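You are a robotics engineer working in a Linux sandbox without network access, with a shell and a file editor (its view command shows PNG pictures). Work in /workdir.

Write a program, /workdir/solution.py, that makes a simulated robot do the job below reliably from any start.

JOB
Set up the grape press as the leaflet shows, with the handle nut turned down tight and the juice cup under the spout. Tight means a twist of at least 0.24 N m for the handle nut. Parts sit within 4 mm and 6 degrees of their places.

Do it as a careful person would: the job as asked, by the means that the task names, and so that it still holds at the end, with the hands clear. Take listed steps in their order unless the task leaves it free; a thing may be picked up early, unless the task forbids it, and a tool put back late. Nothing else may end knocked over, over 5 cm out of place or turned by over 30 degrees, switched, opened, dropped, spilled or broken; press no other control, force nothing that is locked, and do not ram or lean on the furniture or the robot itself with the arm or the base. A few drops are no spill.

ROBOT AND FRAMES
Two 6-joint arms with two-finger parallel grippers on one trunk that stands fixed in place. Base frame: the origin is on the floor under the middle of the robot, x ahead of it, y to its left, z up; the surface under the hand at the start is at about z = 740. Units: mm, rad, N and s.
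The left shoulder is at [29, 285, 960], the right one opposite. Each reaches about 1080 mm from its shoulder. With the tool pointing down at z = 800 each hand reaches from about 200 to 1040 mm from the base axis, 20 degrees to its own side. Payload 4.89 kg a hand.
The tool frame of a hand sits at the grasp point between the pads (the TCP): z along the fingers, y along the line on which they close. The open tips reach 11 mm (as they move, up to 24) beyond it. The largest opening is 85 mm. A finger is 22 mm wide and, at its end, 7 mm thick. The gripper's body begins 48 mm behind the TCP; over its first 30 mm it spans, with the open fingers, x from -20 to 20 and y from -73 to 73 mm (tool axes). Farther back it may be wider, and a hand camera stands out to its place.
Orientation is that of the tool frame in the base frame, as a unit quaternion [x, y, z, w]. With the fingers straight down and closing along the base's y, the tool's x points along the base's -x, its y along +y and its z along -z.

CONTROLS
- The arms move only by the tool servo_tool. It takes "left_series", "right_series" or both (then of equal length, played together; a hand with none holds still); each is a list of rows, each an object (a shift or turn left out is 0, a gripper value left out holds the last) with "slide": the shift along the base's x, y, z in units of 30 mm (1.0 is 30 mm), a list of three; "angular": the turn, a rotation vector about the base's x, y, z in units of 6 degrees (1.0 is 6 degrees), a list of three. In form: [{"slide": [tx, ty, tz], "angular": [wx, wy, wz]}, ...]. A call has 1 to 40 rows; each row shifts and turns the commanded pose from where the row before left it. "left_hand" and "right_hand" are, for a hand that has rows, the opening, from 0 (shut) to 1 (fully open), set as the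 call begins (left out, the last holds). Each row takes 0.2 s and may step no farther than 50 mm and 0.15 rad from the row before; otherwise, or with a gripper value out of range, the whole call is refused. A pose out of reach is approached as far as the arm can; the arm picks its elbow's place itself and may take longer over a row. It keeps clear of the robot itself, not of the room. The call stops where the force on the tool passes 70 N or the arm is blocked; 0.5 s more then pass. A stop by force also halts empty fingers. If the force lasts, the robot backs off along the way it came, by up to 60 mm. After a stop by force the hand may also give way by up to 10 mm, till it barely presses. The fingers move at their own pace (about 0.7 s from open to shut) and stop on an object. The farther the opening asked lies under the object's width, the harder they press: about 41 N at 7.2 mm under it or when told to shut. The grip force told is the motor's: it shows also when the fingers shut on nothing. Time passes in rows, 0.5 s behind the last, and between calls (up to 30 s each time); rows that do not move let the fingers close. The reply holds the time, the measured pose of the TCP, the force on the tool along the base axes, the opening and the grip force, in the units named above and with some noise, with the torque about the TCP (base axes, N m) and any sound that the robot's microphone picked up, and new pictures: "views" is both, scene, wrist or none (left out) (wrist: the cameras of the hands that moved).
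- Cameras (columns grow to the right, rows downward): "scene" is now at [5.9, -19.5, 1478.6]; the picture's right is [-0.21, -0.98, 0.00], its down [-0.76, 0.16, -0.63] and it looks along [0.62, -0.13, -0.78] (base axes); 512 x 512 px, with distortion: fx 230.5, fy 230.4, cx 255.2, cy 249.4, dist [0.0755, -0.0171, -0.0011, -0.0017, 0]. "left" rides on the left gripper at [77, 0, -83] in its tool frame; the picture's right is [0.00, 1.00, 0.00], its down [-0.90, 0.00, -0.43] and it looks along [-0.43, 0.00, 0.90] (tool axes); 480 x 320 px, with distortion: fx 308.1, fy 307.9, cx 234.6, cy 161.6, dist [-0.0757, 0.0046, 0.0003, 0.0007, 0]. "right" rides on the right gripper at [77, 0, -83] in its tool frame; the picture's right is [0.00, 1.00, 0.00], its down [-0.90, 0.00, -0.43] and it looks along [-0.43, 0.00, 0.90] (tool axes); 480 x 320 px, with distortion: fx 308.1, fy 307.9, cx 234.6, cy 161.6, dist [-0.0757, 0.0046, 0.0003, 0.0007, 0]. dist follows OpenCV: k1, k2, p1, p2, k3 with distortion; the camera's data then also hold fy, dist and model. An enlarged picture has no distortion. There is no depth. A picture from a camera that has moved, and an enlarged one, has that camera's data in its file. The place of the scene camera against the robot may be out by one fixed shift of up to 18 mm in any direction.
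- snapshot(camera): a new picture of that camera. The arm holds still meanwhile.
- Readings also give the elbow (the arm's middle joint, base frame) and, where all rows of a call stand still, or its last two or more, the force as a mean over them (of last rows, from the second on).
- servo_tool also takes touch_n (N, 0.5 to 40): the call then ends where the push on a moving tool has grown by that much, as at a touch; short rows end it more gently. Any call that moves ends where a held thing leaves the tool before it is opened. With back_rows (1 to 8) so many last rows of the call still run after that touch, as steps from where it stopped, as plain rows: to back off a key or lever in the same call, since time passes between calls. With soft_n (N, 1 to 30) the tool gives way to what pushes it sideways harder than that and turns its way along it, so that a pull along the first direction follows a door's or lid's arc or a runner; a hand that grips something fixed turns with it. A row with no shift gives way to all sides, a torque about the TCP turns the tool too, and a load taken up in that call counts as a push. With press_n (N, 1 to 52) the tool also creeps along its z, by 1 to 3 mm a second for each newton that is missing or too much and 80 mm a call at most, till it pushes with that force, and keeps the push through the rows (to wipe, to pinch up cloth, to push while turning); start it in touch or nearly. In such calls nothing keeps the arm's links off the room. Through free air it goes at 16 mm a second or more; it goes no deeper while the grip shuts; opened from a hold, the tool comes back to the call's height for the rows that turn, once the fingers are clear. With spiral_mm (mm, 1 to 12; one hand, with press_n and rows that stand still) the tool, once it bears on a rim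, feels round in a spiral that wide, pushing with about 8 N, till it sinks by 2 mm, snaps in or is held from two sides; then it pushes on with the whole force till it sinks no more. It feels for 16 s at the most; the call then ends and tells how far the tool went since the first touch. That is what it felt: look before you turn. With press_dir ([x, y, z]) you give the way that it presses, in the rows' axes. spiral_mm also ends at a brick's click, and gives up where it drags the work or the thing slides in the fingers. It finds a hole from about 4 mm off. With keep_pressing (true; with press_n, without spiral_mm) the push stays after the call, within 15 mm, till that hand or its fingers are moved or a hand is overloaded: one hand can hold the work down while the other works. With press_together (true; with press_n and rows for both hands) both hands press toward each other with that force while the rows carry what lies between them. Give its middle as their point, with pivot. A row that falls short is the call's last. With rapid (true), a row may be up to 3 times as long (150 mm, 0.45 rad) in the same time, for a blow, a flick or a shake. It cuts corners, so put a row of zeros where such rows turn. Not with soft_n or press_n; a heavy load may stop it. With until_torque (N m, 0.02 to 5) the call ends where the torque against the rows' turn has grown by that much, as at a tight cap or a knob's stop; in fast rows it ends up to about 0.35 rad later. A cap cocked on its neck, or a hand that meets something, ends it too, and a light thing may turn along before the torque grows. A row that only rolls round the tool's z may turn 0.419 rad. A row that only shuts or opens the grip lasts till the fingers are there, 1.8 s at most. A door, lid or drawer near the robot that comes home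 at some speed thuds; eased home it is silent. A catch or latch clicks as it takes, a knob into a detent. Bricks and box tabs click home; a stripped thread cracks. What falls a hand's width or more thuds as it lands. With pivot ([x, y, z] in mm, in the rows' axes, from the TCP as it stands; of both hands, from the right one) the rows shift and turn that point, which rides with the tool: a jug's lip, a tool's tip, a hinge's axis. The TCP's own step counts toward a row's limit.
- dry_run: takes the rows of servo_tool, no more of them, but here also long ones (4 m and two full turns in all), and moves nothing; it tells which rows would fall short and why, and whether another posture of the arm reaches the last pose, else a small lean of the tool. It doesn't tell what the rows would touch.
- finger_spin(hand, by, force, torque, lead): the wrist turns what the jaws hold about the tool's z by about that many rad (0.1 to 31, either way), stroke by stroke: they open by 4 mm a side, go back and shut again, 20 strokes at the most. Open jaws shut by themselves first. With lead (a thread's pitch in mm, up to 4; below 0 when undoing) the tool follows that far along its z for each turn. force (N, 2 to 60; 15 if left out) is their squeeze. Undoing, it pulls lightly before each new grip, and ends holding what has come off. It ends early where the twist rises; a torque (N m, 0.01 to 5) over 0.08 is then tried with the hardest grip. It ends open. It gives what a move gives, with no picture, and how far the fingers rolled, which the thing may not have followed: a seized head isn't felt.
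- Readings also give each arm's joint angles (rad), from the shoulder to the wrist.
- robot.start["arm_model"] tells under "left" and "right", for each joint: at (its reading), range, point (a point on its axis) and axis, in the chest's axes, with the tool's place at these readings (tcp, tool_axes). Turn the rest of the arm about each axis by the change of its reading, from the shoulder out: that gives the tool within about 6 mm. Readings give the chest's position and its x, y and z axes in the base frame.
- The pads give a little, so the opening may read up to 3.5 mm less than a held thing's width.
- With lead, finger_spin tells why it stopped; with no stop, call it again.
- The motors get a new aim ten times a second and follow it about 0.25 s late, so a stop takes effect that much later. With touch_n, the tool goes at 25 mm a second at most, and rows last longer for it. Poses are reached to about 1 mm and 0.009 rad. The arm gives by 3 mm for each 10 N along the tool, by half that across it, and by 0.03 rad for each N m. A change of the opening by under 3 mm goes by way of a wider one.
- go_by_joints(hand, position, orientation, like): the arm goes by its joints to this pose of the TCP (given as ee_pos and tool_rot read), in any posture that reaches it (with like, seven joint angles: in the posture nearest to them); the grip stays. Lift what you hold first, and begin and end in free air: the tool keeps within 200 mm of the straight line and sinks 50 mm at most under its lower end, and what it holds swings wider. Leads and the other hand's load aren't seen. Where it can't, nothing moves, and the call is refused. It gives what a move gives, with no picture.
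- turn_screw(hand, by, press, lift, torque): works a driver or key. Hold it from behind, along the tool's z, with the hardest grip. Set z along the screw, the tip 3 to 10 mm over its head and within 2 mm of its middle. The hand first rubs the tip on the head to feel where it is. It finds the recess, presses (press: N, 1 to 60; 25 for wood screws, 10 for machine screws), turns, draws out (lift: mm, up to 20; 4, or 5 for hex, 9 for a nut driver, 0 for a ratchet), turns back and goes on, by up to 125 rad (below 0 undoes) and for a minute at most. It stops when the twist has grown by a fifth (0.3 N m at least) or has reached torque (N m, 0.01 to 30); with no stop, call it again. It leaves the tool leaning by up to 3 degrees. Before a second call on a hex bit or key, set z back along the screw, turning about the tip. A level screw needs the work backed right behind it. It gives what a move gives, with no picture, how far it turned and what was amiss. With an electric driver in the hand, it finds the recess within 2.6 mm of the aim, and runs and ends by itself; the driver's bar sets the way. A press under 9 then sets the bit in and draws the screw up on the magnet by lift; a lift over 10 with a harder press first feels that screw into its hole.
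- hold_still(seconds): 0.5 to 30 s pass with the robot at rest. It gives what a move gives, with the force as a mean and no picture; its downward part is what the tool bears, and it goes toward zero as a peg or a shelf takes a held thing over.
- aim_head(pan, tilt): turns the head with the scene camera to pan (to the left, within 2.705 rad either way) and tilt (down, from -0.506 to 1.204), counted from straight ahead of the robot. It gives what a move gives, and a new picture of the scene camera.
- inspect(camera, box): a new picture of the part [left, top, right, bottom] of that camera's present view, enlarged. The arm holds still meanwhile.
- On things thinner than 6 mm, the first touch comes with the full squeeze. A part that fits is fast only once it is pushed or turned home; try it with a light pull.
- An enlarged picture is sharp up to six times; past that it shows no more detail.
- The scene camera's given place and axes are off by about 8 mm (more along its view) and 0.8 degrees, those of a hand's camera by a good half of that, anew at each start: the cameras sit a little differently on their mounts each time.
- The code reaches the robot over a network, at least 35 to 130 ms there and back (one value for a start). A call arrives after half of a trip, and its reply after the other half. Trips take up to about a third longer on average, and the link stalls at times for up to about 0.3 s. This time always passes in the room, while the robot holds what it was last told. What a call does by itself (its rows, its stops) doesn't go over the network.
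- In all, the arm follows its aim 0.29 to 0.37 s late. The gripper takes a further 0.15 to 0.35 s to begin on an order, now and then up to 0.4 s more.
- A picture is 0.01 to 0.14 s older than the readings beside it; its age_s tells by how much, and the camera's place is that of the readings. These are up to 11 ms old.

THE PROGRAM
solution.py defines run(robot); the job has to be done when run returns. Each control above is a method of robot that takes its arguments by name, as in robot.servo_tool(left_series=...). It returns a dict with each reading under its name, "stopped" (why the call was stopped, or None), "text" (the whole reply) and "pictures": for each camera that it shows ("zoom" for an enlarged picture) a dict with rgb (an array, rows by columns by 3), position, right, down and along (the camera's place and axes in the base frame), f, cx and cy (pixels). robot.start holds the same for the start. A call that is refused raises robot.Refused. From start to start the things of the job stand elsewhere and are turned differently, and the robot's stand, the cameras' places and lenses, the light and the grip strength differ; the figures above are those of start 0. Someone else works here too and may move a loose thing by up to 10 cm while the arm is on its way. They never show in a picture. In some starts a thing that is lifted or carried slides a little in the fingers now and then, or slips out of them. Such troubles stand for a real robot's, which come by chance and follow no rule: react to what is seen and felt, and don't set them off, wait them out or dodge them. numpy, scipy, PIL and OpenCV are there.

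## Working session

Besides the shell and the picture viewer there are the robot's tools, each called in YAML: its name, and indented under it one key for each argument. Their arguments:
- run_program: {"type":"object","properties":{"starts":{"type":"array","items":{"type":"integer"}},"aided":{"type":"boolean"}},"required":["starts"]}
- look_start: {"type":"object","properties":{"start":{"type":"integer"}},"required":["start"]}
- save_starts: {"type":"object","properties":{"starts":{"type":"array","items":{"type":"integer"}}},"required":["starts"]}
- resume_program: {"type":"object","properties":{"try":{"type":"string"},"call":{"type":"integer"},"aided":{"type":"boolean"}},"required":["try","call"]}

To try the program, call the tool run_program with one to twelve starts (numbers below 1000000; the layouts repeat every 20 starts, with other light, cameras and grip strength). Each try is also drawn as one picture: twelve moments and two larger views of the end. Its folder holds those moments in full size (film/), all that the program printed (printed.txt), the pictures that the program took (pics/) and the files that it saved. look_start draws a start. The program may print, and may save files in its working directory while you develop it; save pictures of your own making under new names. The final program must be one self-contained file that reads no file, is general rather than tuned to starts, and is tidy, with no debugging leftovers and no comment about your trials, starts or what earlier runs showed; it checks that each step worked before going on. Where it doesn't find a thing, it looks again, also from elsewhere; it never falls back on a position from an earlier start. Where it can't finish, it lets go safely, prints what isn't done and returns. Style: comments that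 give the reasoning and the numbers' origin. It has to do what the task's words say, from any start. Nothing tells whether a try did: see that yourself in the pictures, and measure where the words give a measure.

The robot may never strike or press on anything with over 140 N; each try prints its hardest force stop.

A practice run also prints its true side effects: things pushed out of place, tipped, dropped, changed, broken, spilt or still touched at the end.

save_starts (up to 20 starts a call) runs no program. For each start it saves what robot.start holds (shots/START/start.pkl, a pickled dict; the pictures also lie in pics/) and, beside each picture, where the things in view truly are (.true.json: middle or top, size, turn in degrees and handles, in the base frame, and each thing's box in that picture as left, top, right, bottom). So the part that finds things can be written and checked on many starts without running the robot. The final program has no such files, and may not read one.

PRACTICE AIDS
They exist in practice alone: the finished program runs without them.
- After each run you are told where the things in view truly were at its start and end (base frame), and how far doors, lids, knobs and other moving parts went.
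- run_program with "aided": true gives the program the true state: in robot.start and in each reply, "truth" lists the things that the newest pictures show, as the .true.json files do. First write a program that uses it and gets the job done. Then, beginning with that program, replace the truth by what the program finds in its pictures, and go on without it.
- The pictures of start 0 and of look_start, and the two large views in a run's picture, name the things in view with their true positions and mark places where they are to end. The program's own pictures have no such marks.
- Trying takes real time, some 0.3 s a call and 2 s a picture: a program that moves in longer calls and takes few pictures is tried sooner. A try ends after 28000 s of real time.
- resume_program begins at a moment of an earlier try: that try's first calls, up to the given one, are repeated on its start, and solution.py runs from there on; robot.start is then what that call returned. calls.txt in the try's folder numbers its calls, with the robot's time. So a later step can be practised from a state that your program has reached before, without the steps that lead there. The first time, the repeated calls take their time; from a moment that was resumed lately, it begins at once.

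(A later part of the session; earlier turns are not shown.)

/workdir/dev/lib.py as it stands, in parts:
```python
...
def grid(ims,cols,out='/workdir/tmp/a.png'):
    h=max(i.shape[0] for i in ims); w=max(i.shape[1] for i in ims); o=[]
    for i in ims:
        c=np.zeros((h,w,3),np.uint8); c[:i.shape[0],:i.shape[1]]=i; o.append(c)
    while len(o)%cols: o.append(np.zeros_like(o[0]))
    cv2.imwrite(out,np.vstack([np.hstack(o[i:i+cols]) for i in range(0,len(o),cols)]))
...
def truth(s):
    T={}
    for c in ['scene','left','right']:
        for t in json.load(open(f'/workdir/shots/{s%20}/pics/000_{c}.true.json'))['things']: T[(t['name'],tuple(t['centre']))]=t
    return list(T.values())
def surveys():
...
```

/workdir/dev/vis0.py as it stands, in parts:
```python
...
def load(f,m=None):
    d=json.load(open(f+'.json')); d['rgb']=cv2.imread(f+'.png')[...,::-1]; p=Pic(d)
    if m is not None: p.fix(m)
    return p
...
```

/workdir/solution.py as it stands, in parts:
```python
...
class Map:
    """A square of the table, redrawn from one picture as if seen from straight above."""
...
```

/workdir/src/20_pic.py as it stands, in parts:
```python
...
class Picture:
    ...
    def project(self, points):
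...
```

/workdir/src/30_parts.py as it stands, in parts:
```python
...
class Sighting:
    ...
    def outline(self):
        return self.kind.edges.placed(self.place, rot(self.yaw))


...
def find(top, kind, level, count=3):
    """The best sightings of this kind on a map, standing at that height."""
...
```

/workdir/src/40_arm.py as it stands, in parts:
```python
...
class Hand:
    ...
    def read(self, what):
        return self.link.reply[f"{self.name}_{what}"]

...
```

```bash
cd /workdir && ls . src dev tmp runs && cat src/10_geom.py src/20_pic.py
```

```text
.:
dev
pics
runs
shots
solution.py
src
start0
tmp

dev:
base0.py
collect.py
kin.py
lib.py
mont.py
vis0.py

runs:
002_start0
003_start0
004_start0
005_start0
006_start0
007_start0
008_start5
008_start8
009_start1
009_start10
009_start15
009_start16
009_start17
009_start2
009_start3
009_start7

src:
10_geom.py
20_pic.py
30_parts.py
40_arm.py

tmp:
X.pkl
a.png
b.png
f1.py
f2.py
f3.py
f4.py
f5.py
f6.py
f7.py
f8.py
f9.py
g0.png
g1.png
g2.png
g3.png
surv.pkl
"""Sets up the grape press in the leaflet's order.

Order: strainer, pressing plate, ten staves, hoop, two spacers, washer, handle nut, cup.
Lengths are mm and angles degrees. A tool pose is (x, y, z, heading, lean, roll): with all
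angles 0 the fingers point down and close along y, and a lean swings them toward the heading.
The sizes of the parts and of the gripper were triangulated from hand camera pictures.
"""
import cv2
import numpy as np
from scipy.optimize import least_squares
from scipy.spatial.transform import Rotation

TABLE = 740.0                           # the task's figure; the press's fit refines it
FLOOR, RING, TIP = 60.0, 80.0, 240.0    # pan floor, socket ring and spindle tip over the table
SOCKET_R, RING_IN, RING_OUT, PAN_R = 59.0, 49.8, 71.0, 94.0
SPOUT_R = 123.0                         # the spout's mouth from the spindle
STAVE_W, STAVE_T, STAVE_L = 26.0, 10.0, 110.0
RACK_FLOOR, RACK_TOP = 6.0, 22.0
RACK_SLOTS = [(x, y) for x in (-80, -40, 0, 40, 80) for y in (-26, 26)]

CAMERA = np.array([77.0, 0.0, -83.0])   # nominal place of a hand camera in the tool frame
CAMERA_TILT = 25.5                      # it looks this much toward the fingers
DOWN = np.diag([-1.0, 1.0, -1.0])
UP = np.array([0.0, 0.0, 1.0])


class Trouble(Exception):
    """A step did not work; the text says what was seen or felt."""


def rot(yaw=0.0, lean=0.0, roll=0.0):
    return Rotation.from_euler("ZYX", [yaw, -lean, roll], degrees=True).as_matrix()


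def axes(pose):
    return rot(*pose[3:]) @ DOWN


def angles(R):
    yaw, pitch, roll = Rotation.from_matrix(R @ DOWN).as_euler("ZYX", degrees=True)
    return np.array([yaw, -pitch, roll])


def way(yaw):
    """The level unit vector with this heading."""
    return np.array([np.cos(np.radians(yaw)), np.sin(np.radians(yaw)), 0.0])


def bearing(v):
    return float(np.degrees(np.arctan2(v[1], v[0])))


def wrap(angle, period=360.0):
    return (angle + period / 2) % period - period / 2


def unit(v):
    return v / np.linalg.norm(v, axis=-1, keepdims=True)


def apart(a, b):
    """Level distance."""
    return float(np.hypot(a[0] - b[0], a[1] - b[1]))


def raised(pose, dz):
    return np.r_[pose[:2], pose[2] + dz, pose[3:]]


# ---------------------------------------------------------------- pictures and outlines

def sample(image, uv):
    uv = np.clip(np.nan_to_num(uv), -1e4, 1e4).astype(np.float32)
    return cv2.remap(image, uv[..., 0], uv[..., 1], cv2.INTER_LINEAR,
                     borderMode=cv2.BORDER_REPLICATE)


# Hues as (log red/green, log green/blue) against the table, and how far they may stray.
COLOURS = {"oak": ((0.23, 0.35), (0.11, 0.14)), "brass": ((0.10, 0.55), (0.20, 0.30)),
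           "red": ((0.95, 0.05), (0.70, 0.22)), "steel": ((0.0, 0.0), (0.12, 0.10)),
           "cream": ((0.02, 0.10), (0.10, 0.13))}


class Picture:
    """A picture with its camera model. mount is the camera's error: a shift and a turn."""

    def __init__(self, data, mount=np.zeros(6)):
        self.rgb = np.asarray(data["rgb"]).astype(np.float32)
        self.f = np.array([data["f"], data.get("fy", data["f"])], float)
        self.c = np.array([data["cx"], data["cy"]], float)
        self.dist = np.array(data.get("dist", np.zeros(5)), float)
        self.given_p = np.array(data["position"], float)
        self.given_R = Rotation.from_matrix(
            np.array([data["right"], data["down"], data["along"]], float).T).as_matrix()
        self.set_mount(mount)
        self.hue = None
        # The square root evens out the grain between dark and bright faces.
        self.tone = cv2.GaussianBlur(np.sqrt(self.rgb + 4) * 16, (0, 0), 0.8)

    def colour(self, name):
        """For each pixel, 0 to 1: how near its hue is to that colour's."""
        if self.hue is None:
            log = np.log(cv2.GaussianBlur(self.rgb, (0, 0), 0.8) + 8)
            hue = log[..., :2] - log[..., 1:]
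            # All else here is warmer than the grey table, so the coolest pixels tell the cast.
            lit = hue[log[..., 1] > np.percentile(log[..., 1], 40)]
            warmth = lit.sum(1)
            self.hue = hue - np.median(lit[warmth <= np.percentile(warmth, 35)], axis=0)
        middle, spread = COLOURS[name]
        return np.exp(-0.5 * (((self.hue - middle) / spread) ** 4).sum(-1)).astype(np.float32)

    def share_of(self, name, points):
        """How much of these points shows that colour."""
        uv = self.project(points)
        return float((sample(self.colour(name), uv[None])[0] * self.shows(uv, 0)).mean())

    def set_mount(self, mount):
        self.p = self.given_p + self.given_R @ mount[:3]
        self.R = self.given_R @ Rotation.from_rotvec(np.radians(mount[3:])).as_matrix()

    def project(self, points):
        d = (np.asarray(points, float) - self.p) @ self.R
        # Points behind or far beside the camera are sent well outside the picture.
        x = np.clip(d[..., :2] / np.maximum(d[..., 2:], 1e-3), -1.6, 1.6)
        if self.dist.any():
            k1, k2, p1, p2, k3 = self.dist
            a, b = x[..., 0], x[..., 1]
            r2 = a * a + b * b
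            g = 1 + r2 * (k1 + r2 * (k2 + r2 * k3))
            x = np.stack([a * g + 2 * p1 * a * b + p2 * (r2 + 2 * a * a),
                          b * g + p1 * (r2 + 2 * b * b) + 2 * p2 * a * b], -1)
        return x * self.f + self.c

    def shows(self, uv, border=3):
        size = np.array(self.rgb.shape[1::-1])
        return np.all((uv >= border) & (uv < size - 1 - border), axis=-1)

    def pixel(self, point):
        """The size of a pixel at that point, in mm."""
        return float((point - self.p) @ self.R[:, 2] / self.f[0])


class Outline:
    """Points on edges, each with the edge's direction."""

    def __init__(self, points, tangents):
        self.points, self.tangents = np.asarray(points, float), np.asarray(tangents, float)

    def __add__(self, other):
        return Outline(np.vstack([self.points, other.points]),
                       np.vstack([self.tangents, other.tangents]))

    def __getitem__(self, keep):
        return Outline(self.points[keep], self.tangents[keep])

    def placed(self, p, R=np.eye(3)):
        return Outline(self.points @ R.T + p, self.tangents @ R.T)


def joined(outlines):
    return sum(outlines[1:], outlines[0])


def circle(radius, z, count=48):
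    a = (np.arange(count) + 0.5) * 2 * np.pi / count
    return Outline(np.c_[radius * np.cos(a), radius * np.sin(a), np.full(count, z)],
                   np.c_[-np.sin(a), np.cos(a), np.zeros(count)])


def line(a, b, count):
    """Points on the middle part of a straight edge, away from its corners."""
    a, b = np.array(a, float), np.array(b, float)
    share = (np.arange(count)[:, None] + 1.0) / (count + 1)
    return Outline(a + share * (b - a), np.tile(unit(b - a), (count, 1)))


def rectangle(long, short, z):
    x, y = long / 2, short / 2
    return joined([line((-x, s * y, z), (x, s * y, z), 6) + line((s * x, -y, z), (s * x, y, z), 3)
                   for s in (1, -1)])


def find_edges(pic, outline, reach):
    """Looks across each outline point, reach pixels either way, for the nearest strong edge.

    Gives the edges' pixels, their normals, and where there was one."""
    uv = pic.project(outline.points)
    t = pic.project(outline.points + 0.5 * outline.tangents) - uv + 1e-9
    normal = unit(np.c_[-t[:, 1], t[:, 0]])
    steps = np.arange(-reach - 1.0, reach + 1.01, 0.5)
    profile = sample(pic.tone, uv[:, None] + steps[None, :, None] * normal[:, None])
    slope = np.linalg.norm(profile[:, 2:] - profile[:, :-2], axis=-1)
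    steps, middle = steps[2:-2], slope[:, 1:-1]
    peaks = (middle >= slope[:, :-2]) & (middle >= slope[:, 2:])
    k = (peaks * np.sqrt(middle) * np.exp(-0.5 * (steps / reach) ** 2)).argmax(1)
    i = np.arange(len(k))
    a, b, c = slope[i, k], slope[i, k + 1], slope[i, k + 2]
    fine = np.clip(0.5 * (a - c) / np.minimum(a - 2 * b + c, -1e-6), -1, 1)
    found = peaks[i, k] & (b > 3.0) & pic.shows(uv)     # 3 lies just over the grain's slope
    return uv + (steps[k] + 0.5 * fine)[:, None] * normal, normal, found


def fit(pics, model, guess, leeway, reaches):
    """Moves the numbers in guess till the outline model(numbers, pic) lies on the edges.

    leeway is how far each number is expected to be off, and reaches are the search widths in
    pixels, pass by pass. Gives the numbers and the share of points that lie on an edge."""
    x = guess = np.array(guess, float)
    for reach in reaches:
        edges = [find_edges(pic, model(x, pic), reach) for pic in pics]

        def misses(y):
            off = [((pic.project(model(y, pic).points) - uv) * normal).sum(1)[found]
                   for pic, (uv, normal, found) in zip(pics, edges)]
            return np.concatenate(off + [0.3 * (y - guess) / leeway])

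        result = least_squares(misses, x, loss="cauchy", f_scale=max(0.4, reach / 4),
                               x_scale=leeway, max_nfev=25)
        x = result.x
    shown = sum(pic.shows(pic.project(model(x, pic).points)).sum() for pic in pics)
    return x, float((np.abs(result.fun[:-len(x)]) < 0.9).sum() / max(shown, 20))


class Map:
    """A square of the table, redrawn from one picture as if seen from straight above."""

    def __init__(self, pic, centre, half, cell):
        self.pic, self.cell, self.fields = pic, cell, {}
        side = np.arange(-half, half + cell / 2, cell)
        self.xy = np.stack(np.meshgrid(centre[0] + side, centre[1] + side, indexing="ij"), -1)

    def level(self, image, z):
        """The image laid on the plane at height z; 0 where the picture does not reach."""
        uv = self.pic.project(np.dstack([self.xy, np.full(self.xy.shape[:2], z)]))
        shown = self.pic.shows(uv, 1)
        values = sample(image, uv)
        return values * (shown[..., None] if values.ndim == 3 else shown), shown

    def edge_field(self, z):
        """Edge directions as doubled angles, so that dark-light and light-dark count alike."""
        if z not in self.fields:
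            tone, shown = self.level(self.pic.tone, z)
            gx, gy = np.gradient(cv2.GaussianBlur(tone, (0, 0), 0.6), axis=(0, 1))
            inside = cv2.erode(shown.astype(np.uint8), np.ones((7, 7), np.uint8))
            weight = inside / ((gx * gx + gy * gy).sum(-1) + 12.0)
            self.fields[z] = [(part.sum(-1) * weight).astype(np.float32)
                              for part in (gx * gx - gy * gy, 2 * gx * gy)]
        return self.fields[z]

    def gather(self, field, points, weights):
        """For each cell, the weighted sum of the field at these offsets from it."""
        cells = np.round(points[:, :2] / self.cell).astype(int)
        half = np.abs(cells).max()
        kernel = np.zeros((2 * half + 1,) * 2, np.float32)
        np.add.at(kernel, tuple((cells + half).T), weights)
        return cv2.filter2D(field, -1, kernel, borderType=cv2.BORDER_CONSTANT)

    def match(self, outline):
        """How well the outline, shifted to each cell, lies on edges: 1 at best."""
        score = 0.0
        heights = np.round(outline.points[:, 2], 1)
        for z in np.unique(heights):
            part = outline[heights == z]
            tx, ty = part.tangents[:, 0], part.tangents[:, 1]
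            for field, weights in zip(self.edge_field(z), (ty * ty - tx * tx, -2 * tx * ty)):
                score = score + self.gather(field, part.points, weights)
        return score / len(heights)

    def peaks(self, score, count, spacing):
        """The best cells, at least spacing apart, as (score, xy)."""
        score, found = score.copy(), []
        for _ in range(count):
            i = np.unravel_index(score.argmax(), score.shape)
            found.append((float(score[i]), self.xy[i]))
            score[np.linalg.norm(self.xy - self.xy[i], axis=-1) < spacing] = -1
        return found


# The ring's top: its two rims and the ten sockets, which lie 18 degrees off the spout.
SOCKET_RING = joined(
    [circle(RING_IN, 0), circle(RING_OUT, 0)]
    + [rectangle(STAVE_W + 0.2, STAVE_T + 0.2, 0).placed(SOCKET_R * way(a), rot(a + 90))
       for a in range(18, 360, 36)])


def pan_candidates(pic):
    """The places ahead of the robot that look most like a red dish of the pan's size."""
    top = Map(pic, (700, 0), 700, 5.0)
    dish = np.vstack([circle(r, 0, 2 * r).points for r in range(5, int(PAN_R), 5)])
    score = top.gather(top.level(pic.colour("red"), TABLE + RING)[0], dish, 1 / len(dish))
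    return [np.r_[xy, TABLE + RING] for value, xy in top.peaks(score, 3, 150) if value > 0.4]


def find_ring(pic, near, half):
    """The socket ring's middle and yaw (up to a multiple of 36) in one picture, or None."""
    top = Map(pic, near, half + 80, 1.25)
    # An uncalibrated camera may see the ring some 15 mm too high or too low.
    for z in near[2] + np.array([0, 8, -8, 16, -16]):
        score, xy, yaw = max((top.peaks(top.match(SOCKET_RING.placed(z * UP, rot(yaw))), 1, 0)[0]
                              + (yaw,) for yaw in range(-18, 18, 3)), key=lambda found: found[0])
        ring, share = fit([pic], lambda x, _: SOCKET_RING.placed(x[:3], rot(x[3])),
                          [*xy, z, yaw], np.array([3, 3, 8, 3.0]), (4, 3, 2))
        if score > 0.4 and share > 0.6:
            return ring
    return None


def calibrate(pics, rings):
    """Fits the camera's mount and the ring's place together to views from several sides.

    Gives the mount, the ring (x, y, z, yaw) and the median miss in pixels."""
    edges = [find_edges(pic, SOCKET_RING.placed(ring[:3], rot(ring[3])), 2)
             for pic, ring in zip(pics, rings)]
    # Each view numbered the sockets by its own yaw.
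    turns = [36 * round((ring[3] - rings[0][3]) / 36) for ring in rings]
    leeway = np.array([5, 5, 5, 0.5, 0.5, 0.5])     # the task's figures for a hand camera

    # A view's given place is unsteady by 0.1 mm, so each may also slide by half a pixel.
    leeway = np.r_[leeway, np.full(4, np.inf), np.full(2 * len(pics), 0.5)]

    def misses(x):
        off = []
        for pic, (uv, normal, found), turn, slide in zip(pics, edges, turns, x[10:].reshape(-1, 2)):
            pic.set_mount(x[:6])
            points = SOCKET_RING.placed(x[6:9], rot(x[9] + turn)).points
            off.append(((pic.project(points) + slide - uv) * normal).sum(1)[found])
        return np.concatenate(off + [0.4 * x / leeway])

    x = least_squares(misses, np.r_[np.zeros(6), rings[0], np.zeros(2 * len(pics))]).x
    x = least_squares(misses, x, loss="soft_l1", f_scale=0.5).x
    return x[:6], x[6:10], float(max(np.median(np.abs(misses(x))), np.abs(x[10:]).max() / 4))
```

```bash
cd /workdir && cat src/30_parts.py src/40_arm.py dev/collect.py dev/lib.py tmp/f9.py
```

```text
# ---------------------------------------------------------------- the parts

class Kind:
    """What a part looks like. Its own frame lies in the middle of its underside.

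    edges show from anywhere above, face points have its colour, tiers are the cylinders
    (radius, bottom, top) that it is made of, and period is its symmetry in yaw (0: round)."""

    def __init__(self, name, colour, edges, face, tiers, period=0):
        self.name, self.colour, self.edges, self.face = name, colour, edges, face.points
        self.tiers, self.period = tiers, period
        self.radius = float(np.hypot(*edges.points[:, :2].T).max())
        self.height = max(top for _, _, top in tiers)


def stave_tops(slots):
    return joined([rectangle(STAVE_W - 0.6, STAVE_T - 0.6, RACK_FLOOR + STAVE_L)
                   .placed([x, y, 0]) for x, y in slots])


def rack_kind(slots):
    """The rack with staves in these slots; its base is 206 by 92."""
    base = joined([line((-103, 46 * s, RACK_TOP), (103, 46 * s, RACK_TOP), 16)
                   + line((103 * s, -46, RACK_TOP), (103 * s, 46, RACK_TOP), 8) for s in (1, -1)])
    top = RACK_FLOOR + STAVE_L
    face = joined([line((x - 13, y, top), (x + 13, y, top), 3) for x, y in slots])
    return Kind("stave rack", "oak", stave_tops(slots) + base, face, [(0, 0, top)], 180)


NUT_ARM = 54.3      # from the hub's middle to a ball's
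STRAINER = Kind("strainer disc", "steel", circle(47, 3, 64) + circle(12, 24, 24) + circle(6.6, 24, 16),
                circle(32, 3), [(47, 0, 3), (12, 3, 24)])
PLATE = Kind("pressing plate", "oak", circle(47, 16, 64) + circle(13, 62, 24), circle(38, 16),
             [(47, 0, 16), (13, 16, 62)])
HOOP = Kind("basket hoop", "red", circle(52.5, 23, 72) + circle(68.7, 23, 72), circle(60, 23),
            [(72, 0, 23)])
SPACER = Kind("oak spacer", "oak", circle(23.9, 30) + circle(7.6, 30, 16), circle(16, 30),
              [(24, 0, 30)])
WASHER = Kind("thrust washer", "brass", circle(17.8, 8, 40) + circle(7.2, 8, 16), circle(13, 8),
              [(18, 0, 8)])
CUP = Kind("juice cup", "cream", circle(26, 42) + circle(23.3, 42, 32), circle(24.6, 42),
           [(26, 0, 42)])
NUT = Kind("handle nut", "red",
           joined([circle(14.9, 22, 24), circle(6.2, 22, 12)]
                  + [line((18 * s, y, 11), (46 * s, y, 11), 6) for s in (1, -1) for y in (-5, 5)]
                  + [circle(8, 11, 12)[circle(8, 11, 12).points[:, 0] * s > -5].placed([NUT_ARM * s, 0, 0])
                     for s in (1, -1)]),
           line((-60, 0, 16), (-8, 0, 16), 8) + line((8, 0, 16), (60, 0, 16), 8), [(15, 0, 22)], 180)
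RACK = rack_kind(RACK_SLOTS)


class Sighting:
    """A part seen at place (the middle of its underside), turned by yaw."""

    def __init__(self, kind, place, yaw, quality):
        self.kind, self.place, self.yaw, self.quality = kind, place, yaw, quality

    def outline(self):
        return self.kind.edges.placed(self.place, rot(self.yaw))


def refine(pics, kind, place, yaw):
    """Fits a part's place on its level. The quality is the share of its edges and colour seen."""
    size = pics[0].pixel(place)
    x, share = fit(pics, lambda x, _: kind.edges.placed([x[0], x[1], place[2]], rot(x[2])),
                   [place[0], place[1], yaw], np.array([2, 2, 2 if kind.period else 1e-3]),
                   (max(2.0, 2 / size), max(2.0, 1 / size), 2))
    place = np.r_[x[:2], place[2]]
    colour = pics[0].share_of(kind.colour, kind.face @ rot(x[2]).T + place)
    return Sighting(kind, place, x[2], share * min(1.0, colour / 0.7))


def find(top, kind, level, count=3):
    """The best sightings of this kind on a map, standing at that height."""
    face, _ = top.level(top.pic.colour(kind.colour), level + kind.face[0, 2])
    # Between two yaws the outermost edge moves by two cells.
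    turns = int(np.ceil(kind.period / np.degrees(2 * top.cell / kind.radius))) or 1
    best, best_yaw = np.zeros(face.shape), np.zeros(face.shape)
    for yaw in np.arange(turns) * kind.period / turns:
        R = rot(yaw)
        score = (np.maximum(top.match(kind.edges.placed(level * UP, R)), 0)
                 * top.gather(face, kind.face @ R.T, 1 / len(kind.face)))
        best_yaw[score > best] = yaw
        best = np.maximum(best, score)
    found = []
    for score, xy in top.peaks(best, count, kind.radius):
        if score > 0.2:
            yaw = best_yaw[np.all(top.xy == xy, axis=-1)][0]
            found.append(refine([top.pic], kind, np.r_[xy, level], yaw))
            found[-1].quality = np.sqrt(found[-1].quality * score)
    return sorted(found, key=lambda sighting: -sighting.quality)


# ---------------------------------------------------------------- the arms

class Hand:
    """One arm: its pose, its reach, its moves and its camera."""

    def __init__(self, link, name):
        self.link, self.name = link, name
        self.side = 1 if name == "left" else -1
        self.mount = np.zeros(6)
        start = link.reply
        # The pose reading lies a constant millimetre or so off the frame of the camera's places.
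        self.bias = np.zeros(3)
        now = self.pose()
        self.bias = start["pictures"][name]["position"] - now[:3] - axes(now) @ CAMERA

    # Link lengths from robot.start["arm_model"].
    SHOULDER, UPPER, FORE, OFFSET, WRIST, TOOL = (60.0, 420.0, 960.0), 425.0, 392.0, 127.0, 100.0, 242.0

    def read(self, what):
        return self.link.reply[f"{self.name}_{what}"]

    def pose(self):
        R = Rotation.from_quat(self.read("tool_rot")).as_matrix()
        pose = np.r_[self.read("ee_pos") + self.bias, angles(R)]
        middle = self.azimuth(pose)
        pose[3] = middle + wrap(pose[3] - middle)       # the wrist cannot pass the far side
        return pose

    def shoulder(self):
        return np.array(self.SHOULDER) * (1, self.side, 1)

    def azimuth(self, point):
        """The heading of the arm's plane when the wrist is over that point."""
        out = point[:3] - self.shoulder()
        return bearing(out) + self.side * np.degrees(
            np.arcsin(min(1.0, self.OFFSET / np.hypot(*out[:2]))))

    def links(self, pose):
        """The reach to spare at this pose, and points along the wrist and the forearm."""
        z = axes(pose)[:, 2]
        wrist = pose[:3] - self.TOOL * z
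        ahead = way(self.azimuth(wrist))
        across = np.cross(UP, ahead)
        knuckle = wrist - self.WRIST * unit(np.cross(z, across))
        end = knuckle + self.side * self.OFFSET * across
        span = np.linalg.norm(end - self.shoulder())
        bend = np.arccos(np.clip((self.FORE ** 2 + span ** 2 - self.UPPER ** 2)
                                 / (2 * self.FORE * span), -1, 1))
        back = unit(self.shoulder() - end)
        forearm = np.cos(bend) * back + np.sin(bend) * np.cross(across, back)
        points = [wrist, knuckle, (knuckle + end) / 2, end, end + 90 * forearm, end + 180 * forearm]
        return self.UPPER + self.FORE - span, np.array(points)

    def spare(self, pose):
        return self.links(pose)[0]

    def servo(self, rows, opening=None, **options):
        """Plays rows of (shift in mm, turn in degrees); gives why it stopped, or None."""
        series = [{"slide": [float(v) / 30 for v in shift], "angular": [float(v) / 6 for v in turn]}
                  for shift, turn in rows]
        if opening is not None:
            options[f"{self.name}_hand"] = float(np.clip(opening / 85, 0, 1))
        for i in range(0, len(series), 40):
            reply = self.link.call("servo_tool", **{f"{self.name}_series": series[i:i + 40]},
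                                   **options)
            if reply["stopped"]:
                return reply["stopped"]
        return None

    def move(self, *poses, step=40.0, **options):
        """Goes through the poses on straight lines, and lets the arm come to rest."""
        path = steps([self.pose(), *poses], step, 7.0)
        rows = [(b[:3] - a[:3], Rotation.from_matrix(axes(b) @ axes(a).T).as_rotvec(degrees=True))
                for a, b in zip(path, path[1:])]
        return self.servo(rows + [STILL] * 2, **options)

    def shift(self, by, step=20.0, **options):
        count = max(1, int(np.ceil(np.linalg.norm(by) / step)))
        return self.servo([(np.asarray(by) / count, np.zeros(3))] * count + [STILL], **options)

    def look(self, points=None):
        """A picture; with points, enlarged on the part of the view that holds them."""
        box = None
        if points is not None:
            pose = self.pose()
            view = dict(self.link.start["pictures"][self.name],
                        position=pose[:3] + axes(pose) @ CAMERA)
            view["right"], view["down"], view["along"] = (axes(pose) @ CAMERA_AXES).T
            box = zoom_box(Picture(view, self.mount), points)
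        return Picture(self.link.picture(self.name, box), self.mount)


STILL = (np.zeros(3), np.zeros(3))
CAMERA_AXES = rot(0, CAMERA_TILT) @ rot(90)


def steps(poses, length, angle):
    """The poses with more put between them, at most that length and angle apart."""
    path = [poses[0]]
    for a, b in zip(poses, poses[1:]):
        count = int(np.ceil(max(np.linalg.norm(b[:3] - a[:3]) / length,
                                np.linalg.norm(b[3:] - a[3:]) / angle, 1)))
        path += [a + (b - a) * (i + 1) / count for i in range(count)]
    return path


def zoom_box(pic, points):
    """The box with the picture's shape round these points; None if it would hardly enlarge."""
    size = np.array(pic.rgb.shape[1::-1], float)
    uv = np.clip(pic.project(points), 0, size)
    share = max(((uv.max(0) - uv.min(0) + 8) / size).max(), 1 / 5)
    if share > 0.85:
        return None
    corner = np.clip((uv.max(0) + uv.min(0) - share * size) / 2, 0, size * (1 - share))
    return [int(v) for v in (*corner, *(corner + share * size))]


def view_pose(target, distance, heading, slant):
    """The tool pose whose camera looks at the target, slant degrees off the vertical."""
    pose = np.array([0, 0, 0, heading, slant - CAMERA_TILT, 0.0])
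    R = axes(pose)
    pose[:3] = target - distance * (R @ CAMERA_AXES)[:, 2] - R @ CAMERA
    return pose


class Link:
    """The robot, with its newest readings."""

    def __init__(self, robot):
        self.robot, self.start, self.reply = robot, robot.start, robot.start

    def call(self, control, **arguments):
        try:
            reply = getattr(self.robot, control)(**arguments)
        except self.robot.Refused as refusal:
            raise Trouble(f"{control} was refused: {refusal}") from refusal
        if "left_ee_pos" in reply:
            self.reply = reply
        return reply

    def picture(self, camera, box=None):
        if box is None:
            return self.call("snapshot", camera=camera)["pictures"][camera]
        return self.call("inspect", camera=camera, box=box)["pictures"]["zoom"]


import pickle
def run(robot):
    np.set_printoptions(precision=2,suppress=True,linewidth=200)
    link=Link(robot); L,R=Hand(link,'left'),Hand(link,'right'); log={}
    C=pan_candidates(Picture(robot.start['pictures']['scene'])); C=C[0]
    def park(h): 
        p=h.pose(); h.move(raised(p,max(0,1080-p[2])),np.array([420,h.side*520,1100,0,0,0.]))
    def view(h,P,d,az,el):
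        while h.spare(view_pose(P,d,az,el))<25 and el<70: el+=3
        s=h.move(view_pose(P,d,az,el))
        if s: print(s)
        return el
    raw=[]
    op=link.picture
    def pic(c,box=None):
        d=op(c,box); raw.append(d); return d
    link.picture=pic
    park(L); park(R)
    for h in (R,L):
        pics=[];rings=[]; az0=h.azimuth(C); near=C; half=60
        for daz,el,d in ((0,25,370),(65,45,330),(0,58,330),(-65,45,330),(-20,25,370)):
            el=view(h,near,d,az0+daz,el)
            p=h.look(circle(RING_OUT+(30 if half>30 else 12),0).points+near)
            r=find_ring(p,near,half)
            if r is not None: pics.append(p); rings.append(r); near=np.r_[r[:2],TABLE+RING]; half=15
        m,ring,miss=calibrate(pics,rings); h.mount=m; print(len(pics),ring,round(miss,2)); C=ring[:3].copy()
        log[h.name]=dict(mount=m,ring=ring,cal=raw[:]); raw.clear()
        for dx,dy in (((-170,-20),(-120,-230),(30,-180)) if h is R else ((-150,200),(10,270))):
            view(h,np.array([C[0]+dx,C[1]+dy,TABLE]),450,0,20); h.look()
        log[h.name]['survey']=raw[:]; raw.clear()
        if 0:
            p=h.pose(); 
            for z in (1006,):
                r=robot.dry_run(right_series=[{'slide':list((np.r_[C[:2],z]-p[:3])/30),'angular':list(Rotation.from_matrix(DOWN@axes(p).T).as_rotvec(degrees=True)/6)}]); print('spare',h.spare(np.r_[C[:2],z,0,0,0]),L.spare(np.r_[C[:2],z,0,0,0]),r['text'][:200])
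        park(h)
    sp=Picture(robot.start['pictures']['scene'])
    for dy in (-180,200):
        link.picture('scene',zoom_box(sp,np.array([[C[0]+a,C[1]+dy+b,TABLE] for a in (-300,150) for b in (-180,180)])))
    log['scene']=raw[:]
    pickle.dump(log,open('log.pkl','wb'))
import glob,sys,pickle,json,os
sys.path.insert(0,'/workdir/dev')
for _f in sorted(glob.glob('/workdir/src/*.py')): exec(compile(open(_f).read(),_f,'exec'),globals())
np.set_printoptions(precision=2,suppress=True,linewidth=220)
def draw(pic,Ps,s=1.5,cols=((0,255,0),(255,0,255),(0,255,255),(255,255,0))):
    im=cv2.resize(np.ascontiguousarray(pic.rgb[...,::-1]).astype(np.uint8),None,fx=s,fy=s,interpolation=cv2.INTER_CUBIC)
    for k,P in enumerate(Ps):
        if isinstance(P,Outline): P=P.points
        for u,v in (pic.project(P)+0.5)*s-0.5:
            if 0<=u<im.shape[1]-1 and 0<=v<im.shape[0]-1: im[int(round(v)),int(round(u))]=cols[k%len(cols)]
    return im[::-1,::-1].copy() if im.shape[0]!=im.shape[1] else im
def grid(ims,cols,out='/workdir/tmp/a.png'):
    h=max(i.shape[0] for i in ims); w=max(i.shape[1] for i in ims); o=[]
    for i in ims:
        c=np.zeros((h,w,3),np.uint8); c[:i.shape[0],:i.shape[1]]=i; o.append(c)
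    while len(o)%cols: o.append(np.zeros_like(o[0]))
    cv2.imwrite(out,np.vstack([np.hstack(o[i:i+cols]) for i in range(0,len(o),cols)]))
def loadpic(f,m=np.zeros(6)):
    f=f[:-4] if f.endswith('.png') else f
    d=json.load(open(f+'.json')); d['rgb']=cv2.imread(f+'.png')[...,::-1]; return Picture(d,m)
def truth(s):
    T={}
    for c in ['scene','left','right']:
        for t in json.load(open(f'/workdir/shots/{s%20}/pics/000_{c}.true.json'))['things']: T[(t['name'],tuple(t['centre']))]=t
    return list(T.values())
def surveys():
    for d in sorted(glob.glob('/workdir/runs/00[89]_start*')):
        s=int(d.split('start')[1]); log=pickle.load(open(d+'/log.pkl','rb')); pics=[]
        for h in ('left','right'):
            g=log[h]; m=g['mount']
            if s in (5,8,10):
                ps=[Picture(x) for x in g['cal']]; near=np.r_[log['left']['ring'][:2],820]; rs=[find_ring(p,near,20) for p in ps]
                m=calibrate(ps,rs)[0]
            pics+=[Picture(x,m) for x in g['survey']]
        yield s,log['left']['ring'],pics
exec(open('/workdir/dev/lib.py').read())
import time
S=pickle.load(open('tmp/surv.pkl','rb'))
for s,ring,pics in S:
    t0=time.time(); T=truth(s); sv=[t for t in T if t['name']=='oak stave']; T.append(dict(name='stave rack',centre=np.mean([t['centre'] for t in sv],0)))
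    F={}
    for i,p in enumerate(pics):
        c=p.p+p.R[:,2]*(740-p.p[2])/p.R[2,2]; top=Map(p,c,330,1.5)
        for k in (STRAINER,PLATE,HOOP,SPACER,WASHER,CUP,NUT,RACK):
            for f in find(top,k,ring[2]-80):
                L=F.setdefault(k.name,[])
                for g in L:
                    if apart(g[0].place,f.place)<8: g.append(f); break
                else: L.append([f])
    o=[]
    for n,L in F.items():
        L.sort(key=lambda g:-max(f.quality for f in g)); txt=n.split()[-1]+':'
        for g in L[:4]:
            f=max(g,key=lambda f:f.quality); e=min([apart(t['centre'],f.place) for t in T if t['name']==n] or [-1])
            txt+=f' {f.quality:.2f}x{len(g)}'+(f'({e:.1f})' if 0<=e<5 else '?' if e<0 else '!')
        o.append(txt)
    print(s,' '.join(o),f'{time.time()-t0:.0f}s')
```

```bash
cd /workdir && cat > tmp/regen.py <<'E'
exec(open('/workdir/dev/lib.py').read())
S=list(surveys()); pickle.dump(S,open('tmp/surv.pkl','wb'))
E
python tmp/regen.py && python tmp/f9.py
```

```text
5 disc: 0.88x2(1.3) 0.48x2! 0.42x1! 0.34x2! hoop: 0.96x3(1.7) 0.51x1! 0.46x1! 0.33x2! spacer: 0.94x3(1.6) 0.90x3(1.4) 0.41x1! 0.40x1! washer: 0.94x3(1.6) 0.53x1! 0.37x1! 0.33x1! cup: 0.81x3? 0.51x1? 0.47x2? 0.44x1? nut: 0.89x2? 0.45x1? 0.42x1? 0.42x2? rack: 0.81x1(1.4) 0.57x1! 0.29x1! 0.28x1! plate: 0.92x3(1.3) 0.32x1! 0.31x1! 0.26x1! 51s
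8 disc: 0.91x2(1.9) 0.48x2! 0.43x1! 0.35x1! spacer: 0.88x2(0.8) 0.86x3(1.6) 0.50x1! 0.41x1! washer: 0.92x5(1.0) 0.46x1! 0.37x1! 0.34x1! cup: 0.81x3? 0.51x1? 0.48x1? 0.46x1? nut: 0.88x2? 0.44x1? 0.42x1? 0.42x1? rack: 0.75x1(1.5) 0.46x1! 0.30x1! 0.30x1! hoop: 0.97x2(2.2) 0.50x1! 0.43x1! 0.32x1! plate: 0.93x3(0.9) 0.34x1! 0.32x1! 0.31x1! 61s
1 disc: 0.87x3(1.3) 0.47x2! 0.34x1! 0.32x1! spacer: 0.88x3(1.1) 0.86x4(1.0) 0.37x1! 0.36x1! washer: 0.94x3(0.6) 0.50x1! 0.35x1! 0.35x1! cup: 0.64x2? 0.44x1? 0.43x1? 0.42x1? nut: 0.88x2? 0.44x1? 0.41x1? 0.41x1? rack: 0.75x1(0.9) 0.49x1! 0.27x1! 0.24x1! hoop: 0.96x3(2.5) 0.47x1! 0.44x1! 0.28x1! plate: 0.88x3(1.7) 0.30x1! 0.28x1! 0.26x1! 55s
10 disc: 0.88x3(1.0) 0.43x2! 0.32x1! 0.31x2! plate: 0.91x3(1.0) 0.31x1! 0.29x1! 0.28x1! spacer: 0.90x5(0.8) 0.88x2(2.0) 0.51x1! 0.40x1! washer: 0.93x2(0.1) 0.52x1! 0.37x1! 0.36x1! cup: 0.62x3? 0.44x2? 0.43x1? 0.43x1? nut: 0.89x3? 0.41x1? 0.41x1? 0.40x1? rack: 0.80x1(0.8) 0.63x1! hoop: 0.95x2(1.8) 0.47x1! 0.39x1! 0.34x1! 53s
15 disc: 0.88x3(1.7) 0.44x2! 0.36x1! 0.33x1! plate: 0.84x3(0.5) 0.30x1! 0.30x1! 0.27x1! spacer: 0.91x3(1.1) 0.89x3(0.8) 0.46x1! 0.39x1! washer: 0.94x4(0.8) 0.52x1! 0.38x1! 0.35x1! cup: 0.68x2? 0.54x1? 0.50x3? 0.50x1? nut: 0.88x2? 0.48x1? 0.46x1? 0.44x1? rack: 0.75x1(0.9) 0.50x1! 0.28x1! hoop: 0.97x2(2.3) 0.49x1! 0.47x1! 0.34x1! 57s
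16 disc: 0.91x2(0.9) 0.45x2! 0.42x1! 0.39x1! plate: 0.92x3(0.9) 0.30x1! 0.28x1! 0.28x1! spacer: 0.92x2(1.1) 0.91x3(0.8) 0.40x1! 0.38x1! washer: 0.95x5(1.2) 0.55x1! 0.40x1! 0.39x1! cup: 0.77x3? 0.55x2? 0.51x1? 0.48x1? nut: 0.90x2? 0.43x1? 0.43x1? 0.41x1? rack: 0.81x2(1.0) 0.25x1! hoop: 0.96x3(1.8) 0.51x1! 0.47x2! 56s
17 disc: 0.90x2(1.4) 0.47x2! 0.33x1! 0.33x1! spacer: 0.95x4(0.9) 0.92x4(1.6) 0.39x1! 0.38x1! washer: 0.95x3(0.7) 0.51x1! 0.39x1! 0.38x1! cup: 0.64x2? 0.51x1? 0.46x1? 0.44x2? nut: 0.91x3? 0.45x1? 0.45x1? 0.41x1? rack: 0.84x2(1.3) 0.28x1! 0.28x1! plate: 0.87x3(1.1) 0.33x1! 0.31x1! 0.31x1! hoop: 0.96x3(1.8) 0.49x1! 0.47x1! 0.35x1! 52s
2 disc: 0.86x2(1.7) 0.50x2! 0.42x1! 0.36x1! plate: 0.91x3(1.2) 0.31x1! 0.31x1! 0.31x1! spacer: 0.88x3(1.9) 0.88x2(1.5) 0.36x1! 0.34x1! washer: 0.92x2(0.3) 0.51x1! 0.40x1! 0.37x1! cup: 0.64x3? 0.48x1? 0.46x2? 0.42x1? nut: 0.89x3? 0.43x1? 0.41x1? 0.40x1? rack: 0.82x1(1.2) 0.58x1! 0.27x1! 0.27x1! hoop: 0.96x2(2.1) 0.49x1! 0.46x1! 0.44x2! 53s
3 disc: 0.89x2(1.0) 0.46x2! 0.34x1! 0.32x2! spacer: 0.94x3(1.2) 0.88x2(1.5) 0.44x1! 0.38x1! washer: 0.95x3(0.8) 0.53x1! 0.43x1! 0.36x1! cup: 0.79x3? 0.45x2? 0.42x2? 0.40x1? nut: 0.90x2? 0.44x1? 0.43x1? 0.42x1? rack: 0.77x1(0.9) 0.44x1! 0.27x1! 0.25x1! hoop: 0.96x2(0.6) 0.51x1! 0.48x2! plate: 0.93x3(1.2) 0.30x1! 0.29x1! 0.28x1! 59s
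7 disc: 0.90x2(1.4) 0.52x2! 0.42x1! 0.33x1! plate: 0.91x3(1.7) 0.30x1! 0.29x1! 0.28x1! spacer: 0.92x3(1.9) 0.91x5(1.6) 0.39x1! 0.37x1! washer: 0.96x3(1.1) 0.53x1! 0.39x1! 0.34x1! cup: 0.77x3? 0.44x1? 0.44x1? 0.43x1? nut: 0.90x2? 0.45x2? 0.43x1? 0.42x1? rack: 0.79x1(2.1) 0.59x1! 0.28x1! hoop: 0.97x2(1.4) 0.51x1! 0.46x1! 0.35x1! 57s
```

View /workdir/start0/pics/000_scene.png

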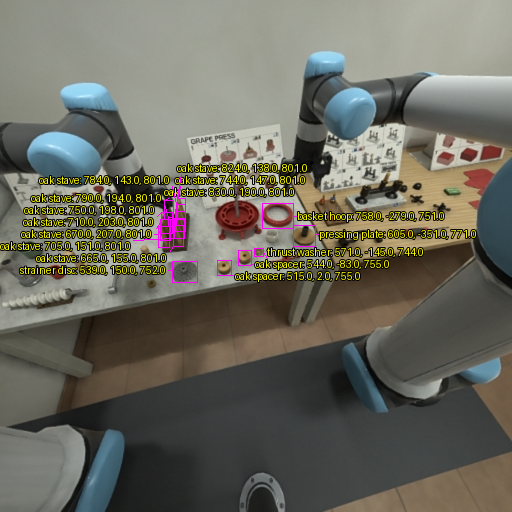

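```bash
cd /workdir && cat > tmp/f10.py <<'E'
exec(open('/workdir/dev/lib.py').read())
S=pickle.load(open('tmp/surv.pkl','rb'))
ims=[]
for s,ring,pics in S[:6]:
    best=[]
    for i,p in enumerate(pics[2:]):
        c=p.p+p.R[:,2]*(740-p.p[2])/p.R[2,2]; top=Map(p,c,330,1.5)
        best+=[(f.quality,f,p) for f in find(top,CUP,ring[2]-80)]
    best.sort(key=lambda t:-t[0])
    for q,f,p in best[:3]:
        uv=p.project(f.place+[0,0,30]).astype(int)
        im=cv2.resize(np.ascontiguousarray(p.rgb[...,::-1]).astype(np.uint8),None,fx=3,fy=3,interpolation=cv2.INTER_CUBIC)
        for u,v in (p.project(f.outline().points)+0.5)*3-0.5:
            if 0<=u<im.shape[1]-1 and 0<=v<im.shape[0]-1: im[int(round(v)),int(round(u))]=(255,0,255)
        im=cv2.copyMakeBorder(im,100,100,100,100,0)[uv[1]*3:uv[1]*3+200,uv[0]*3:uv[0]*3+200][::-1,::-1].copy()
        cv2.putText(im,f'{s} {q:.2f}',(2,14),0,0.5,(0,0,255)); ims.append(im)
    print(s,best[0][1].place-ring[:3])
grid(ims,6)
E
python tmp/f10.py
```

```text
5 [-133.28 -125.93  -80.  ]
8 [-106.5  -125.51  -80.  ]
1 [-229.21 -260.98  -80.  ]
10 [ -19.89 -146.97  -80.  ]
15 [-180.41 -118.28  -80.  ]
16 [-111.92 -119.31  -80.  ]
```

View /workdir/tmp/a.png

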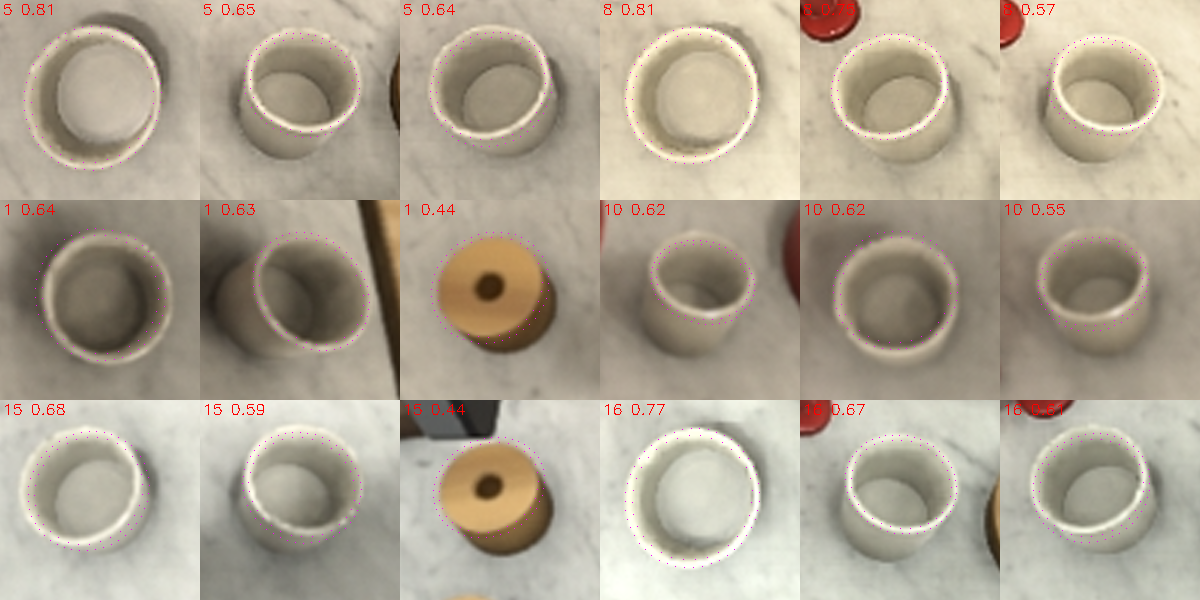

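```bash
cd /workdir && cat > tmp/f11.py <<'E'
exec(open('/workdir/dev/lib.py').read())
st=pickle.load(open('shots/0/start.pkl','rb'))
for j in st['arm_model']['right']['joints'] if 'joints' in st['arm_model']['right'] else [st['arm_model']['right']]: print(j)
ims=[]
for s in (1,2,5,8):
    d=glob.glob(f'runs/00[89]_start{s}')[0]; log=pickle.load(open(d+'/log.pkl','rb'))
    for x in log.get('scene',[]): ims.append(np.ascontiguousarray(x['rgb'][...,::-1]))
print([i.shape for i in ims])
grid(ims[:4],2)
names=set()
for s in range(20):
    for t in truth(s): names.add(t['name'])
print(names)
E
python tmp/f11.py
```

```text
{'at': [0.02723, 0.02548, 0.0, 1.77552, 1.80118, 1.5708, 0.02723], 'range': [[-2.96706, 2.96706], [-1.65806, 1.95477], [0.0, 0.0], [0.03491, 2.86234], [-1.15192, 4.76475], [-2.96706, 2.96706], [-3.05433, 3.05433]], 'point': [[60.0, -420.0, 0.0], [56.2, -282.1, 0.0], [56.2, -282.1, 0.0], [70.6, -412.7, 424.9], [452.2, -402.3, 335.4], [448.7, -275.3, 335.4], [548.7, -272.6, 235.4]], 'axis': [[0.0, 0.0, 1.0], [-0.0273, 0.9996, 0.0], [0.0, 0.0, 0.0], [-0.0273, 0.9996, 0.0], [0.0273, -0.9996, 0.0], [-0.9996, -0.0273, 0.0], [0.0, 0.0, -1.0]], 'slides': [False, False, False, False, False, False, False], 'tcp': [548.7, -272.6, 93.3], 'tool_axes': [[-1.0, -0.0001, 0.0], [-0.0001, 1.0, 0.0], [0.0, 0.0, -1.0]]}
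[(512, 512, 3), (512, 512, 3), (512, 512, 3), (512, 512, 3), (512, 512, 3), (512, 512, 3), (512, 512, 3), (512, 512, 3)]
{'pressing plate', 'oak spacer', 'basket hoop', 'thrust washer', 'oak stave', 'strainer disc'}
```

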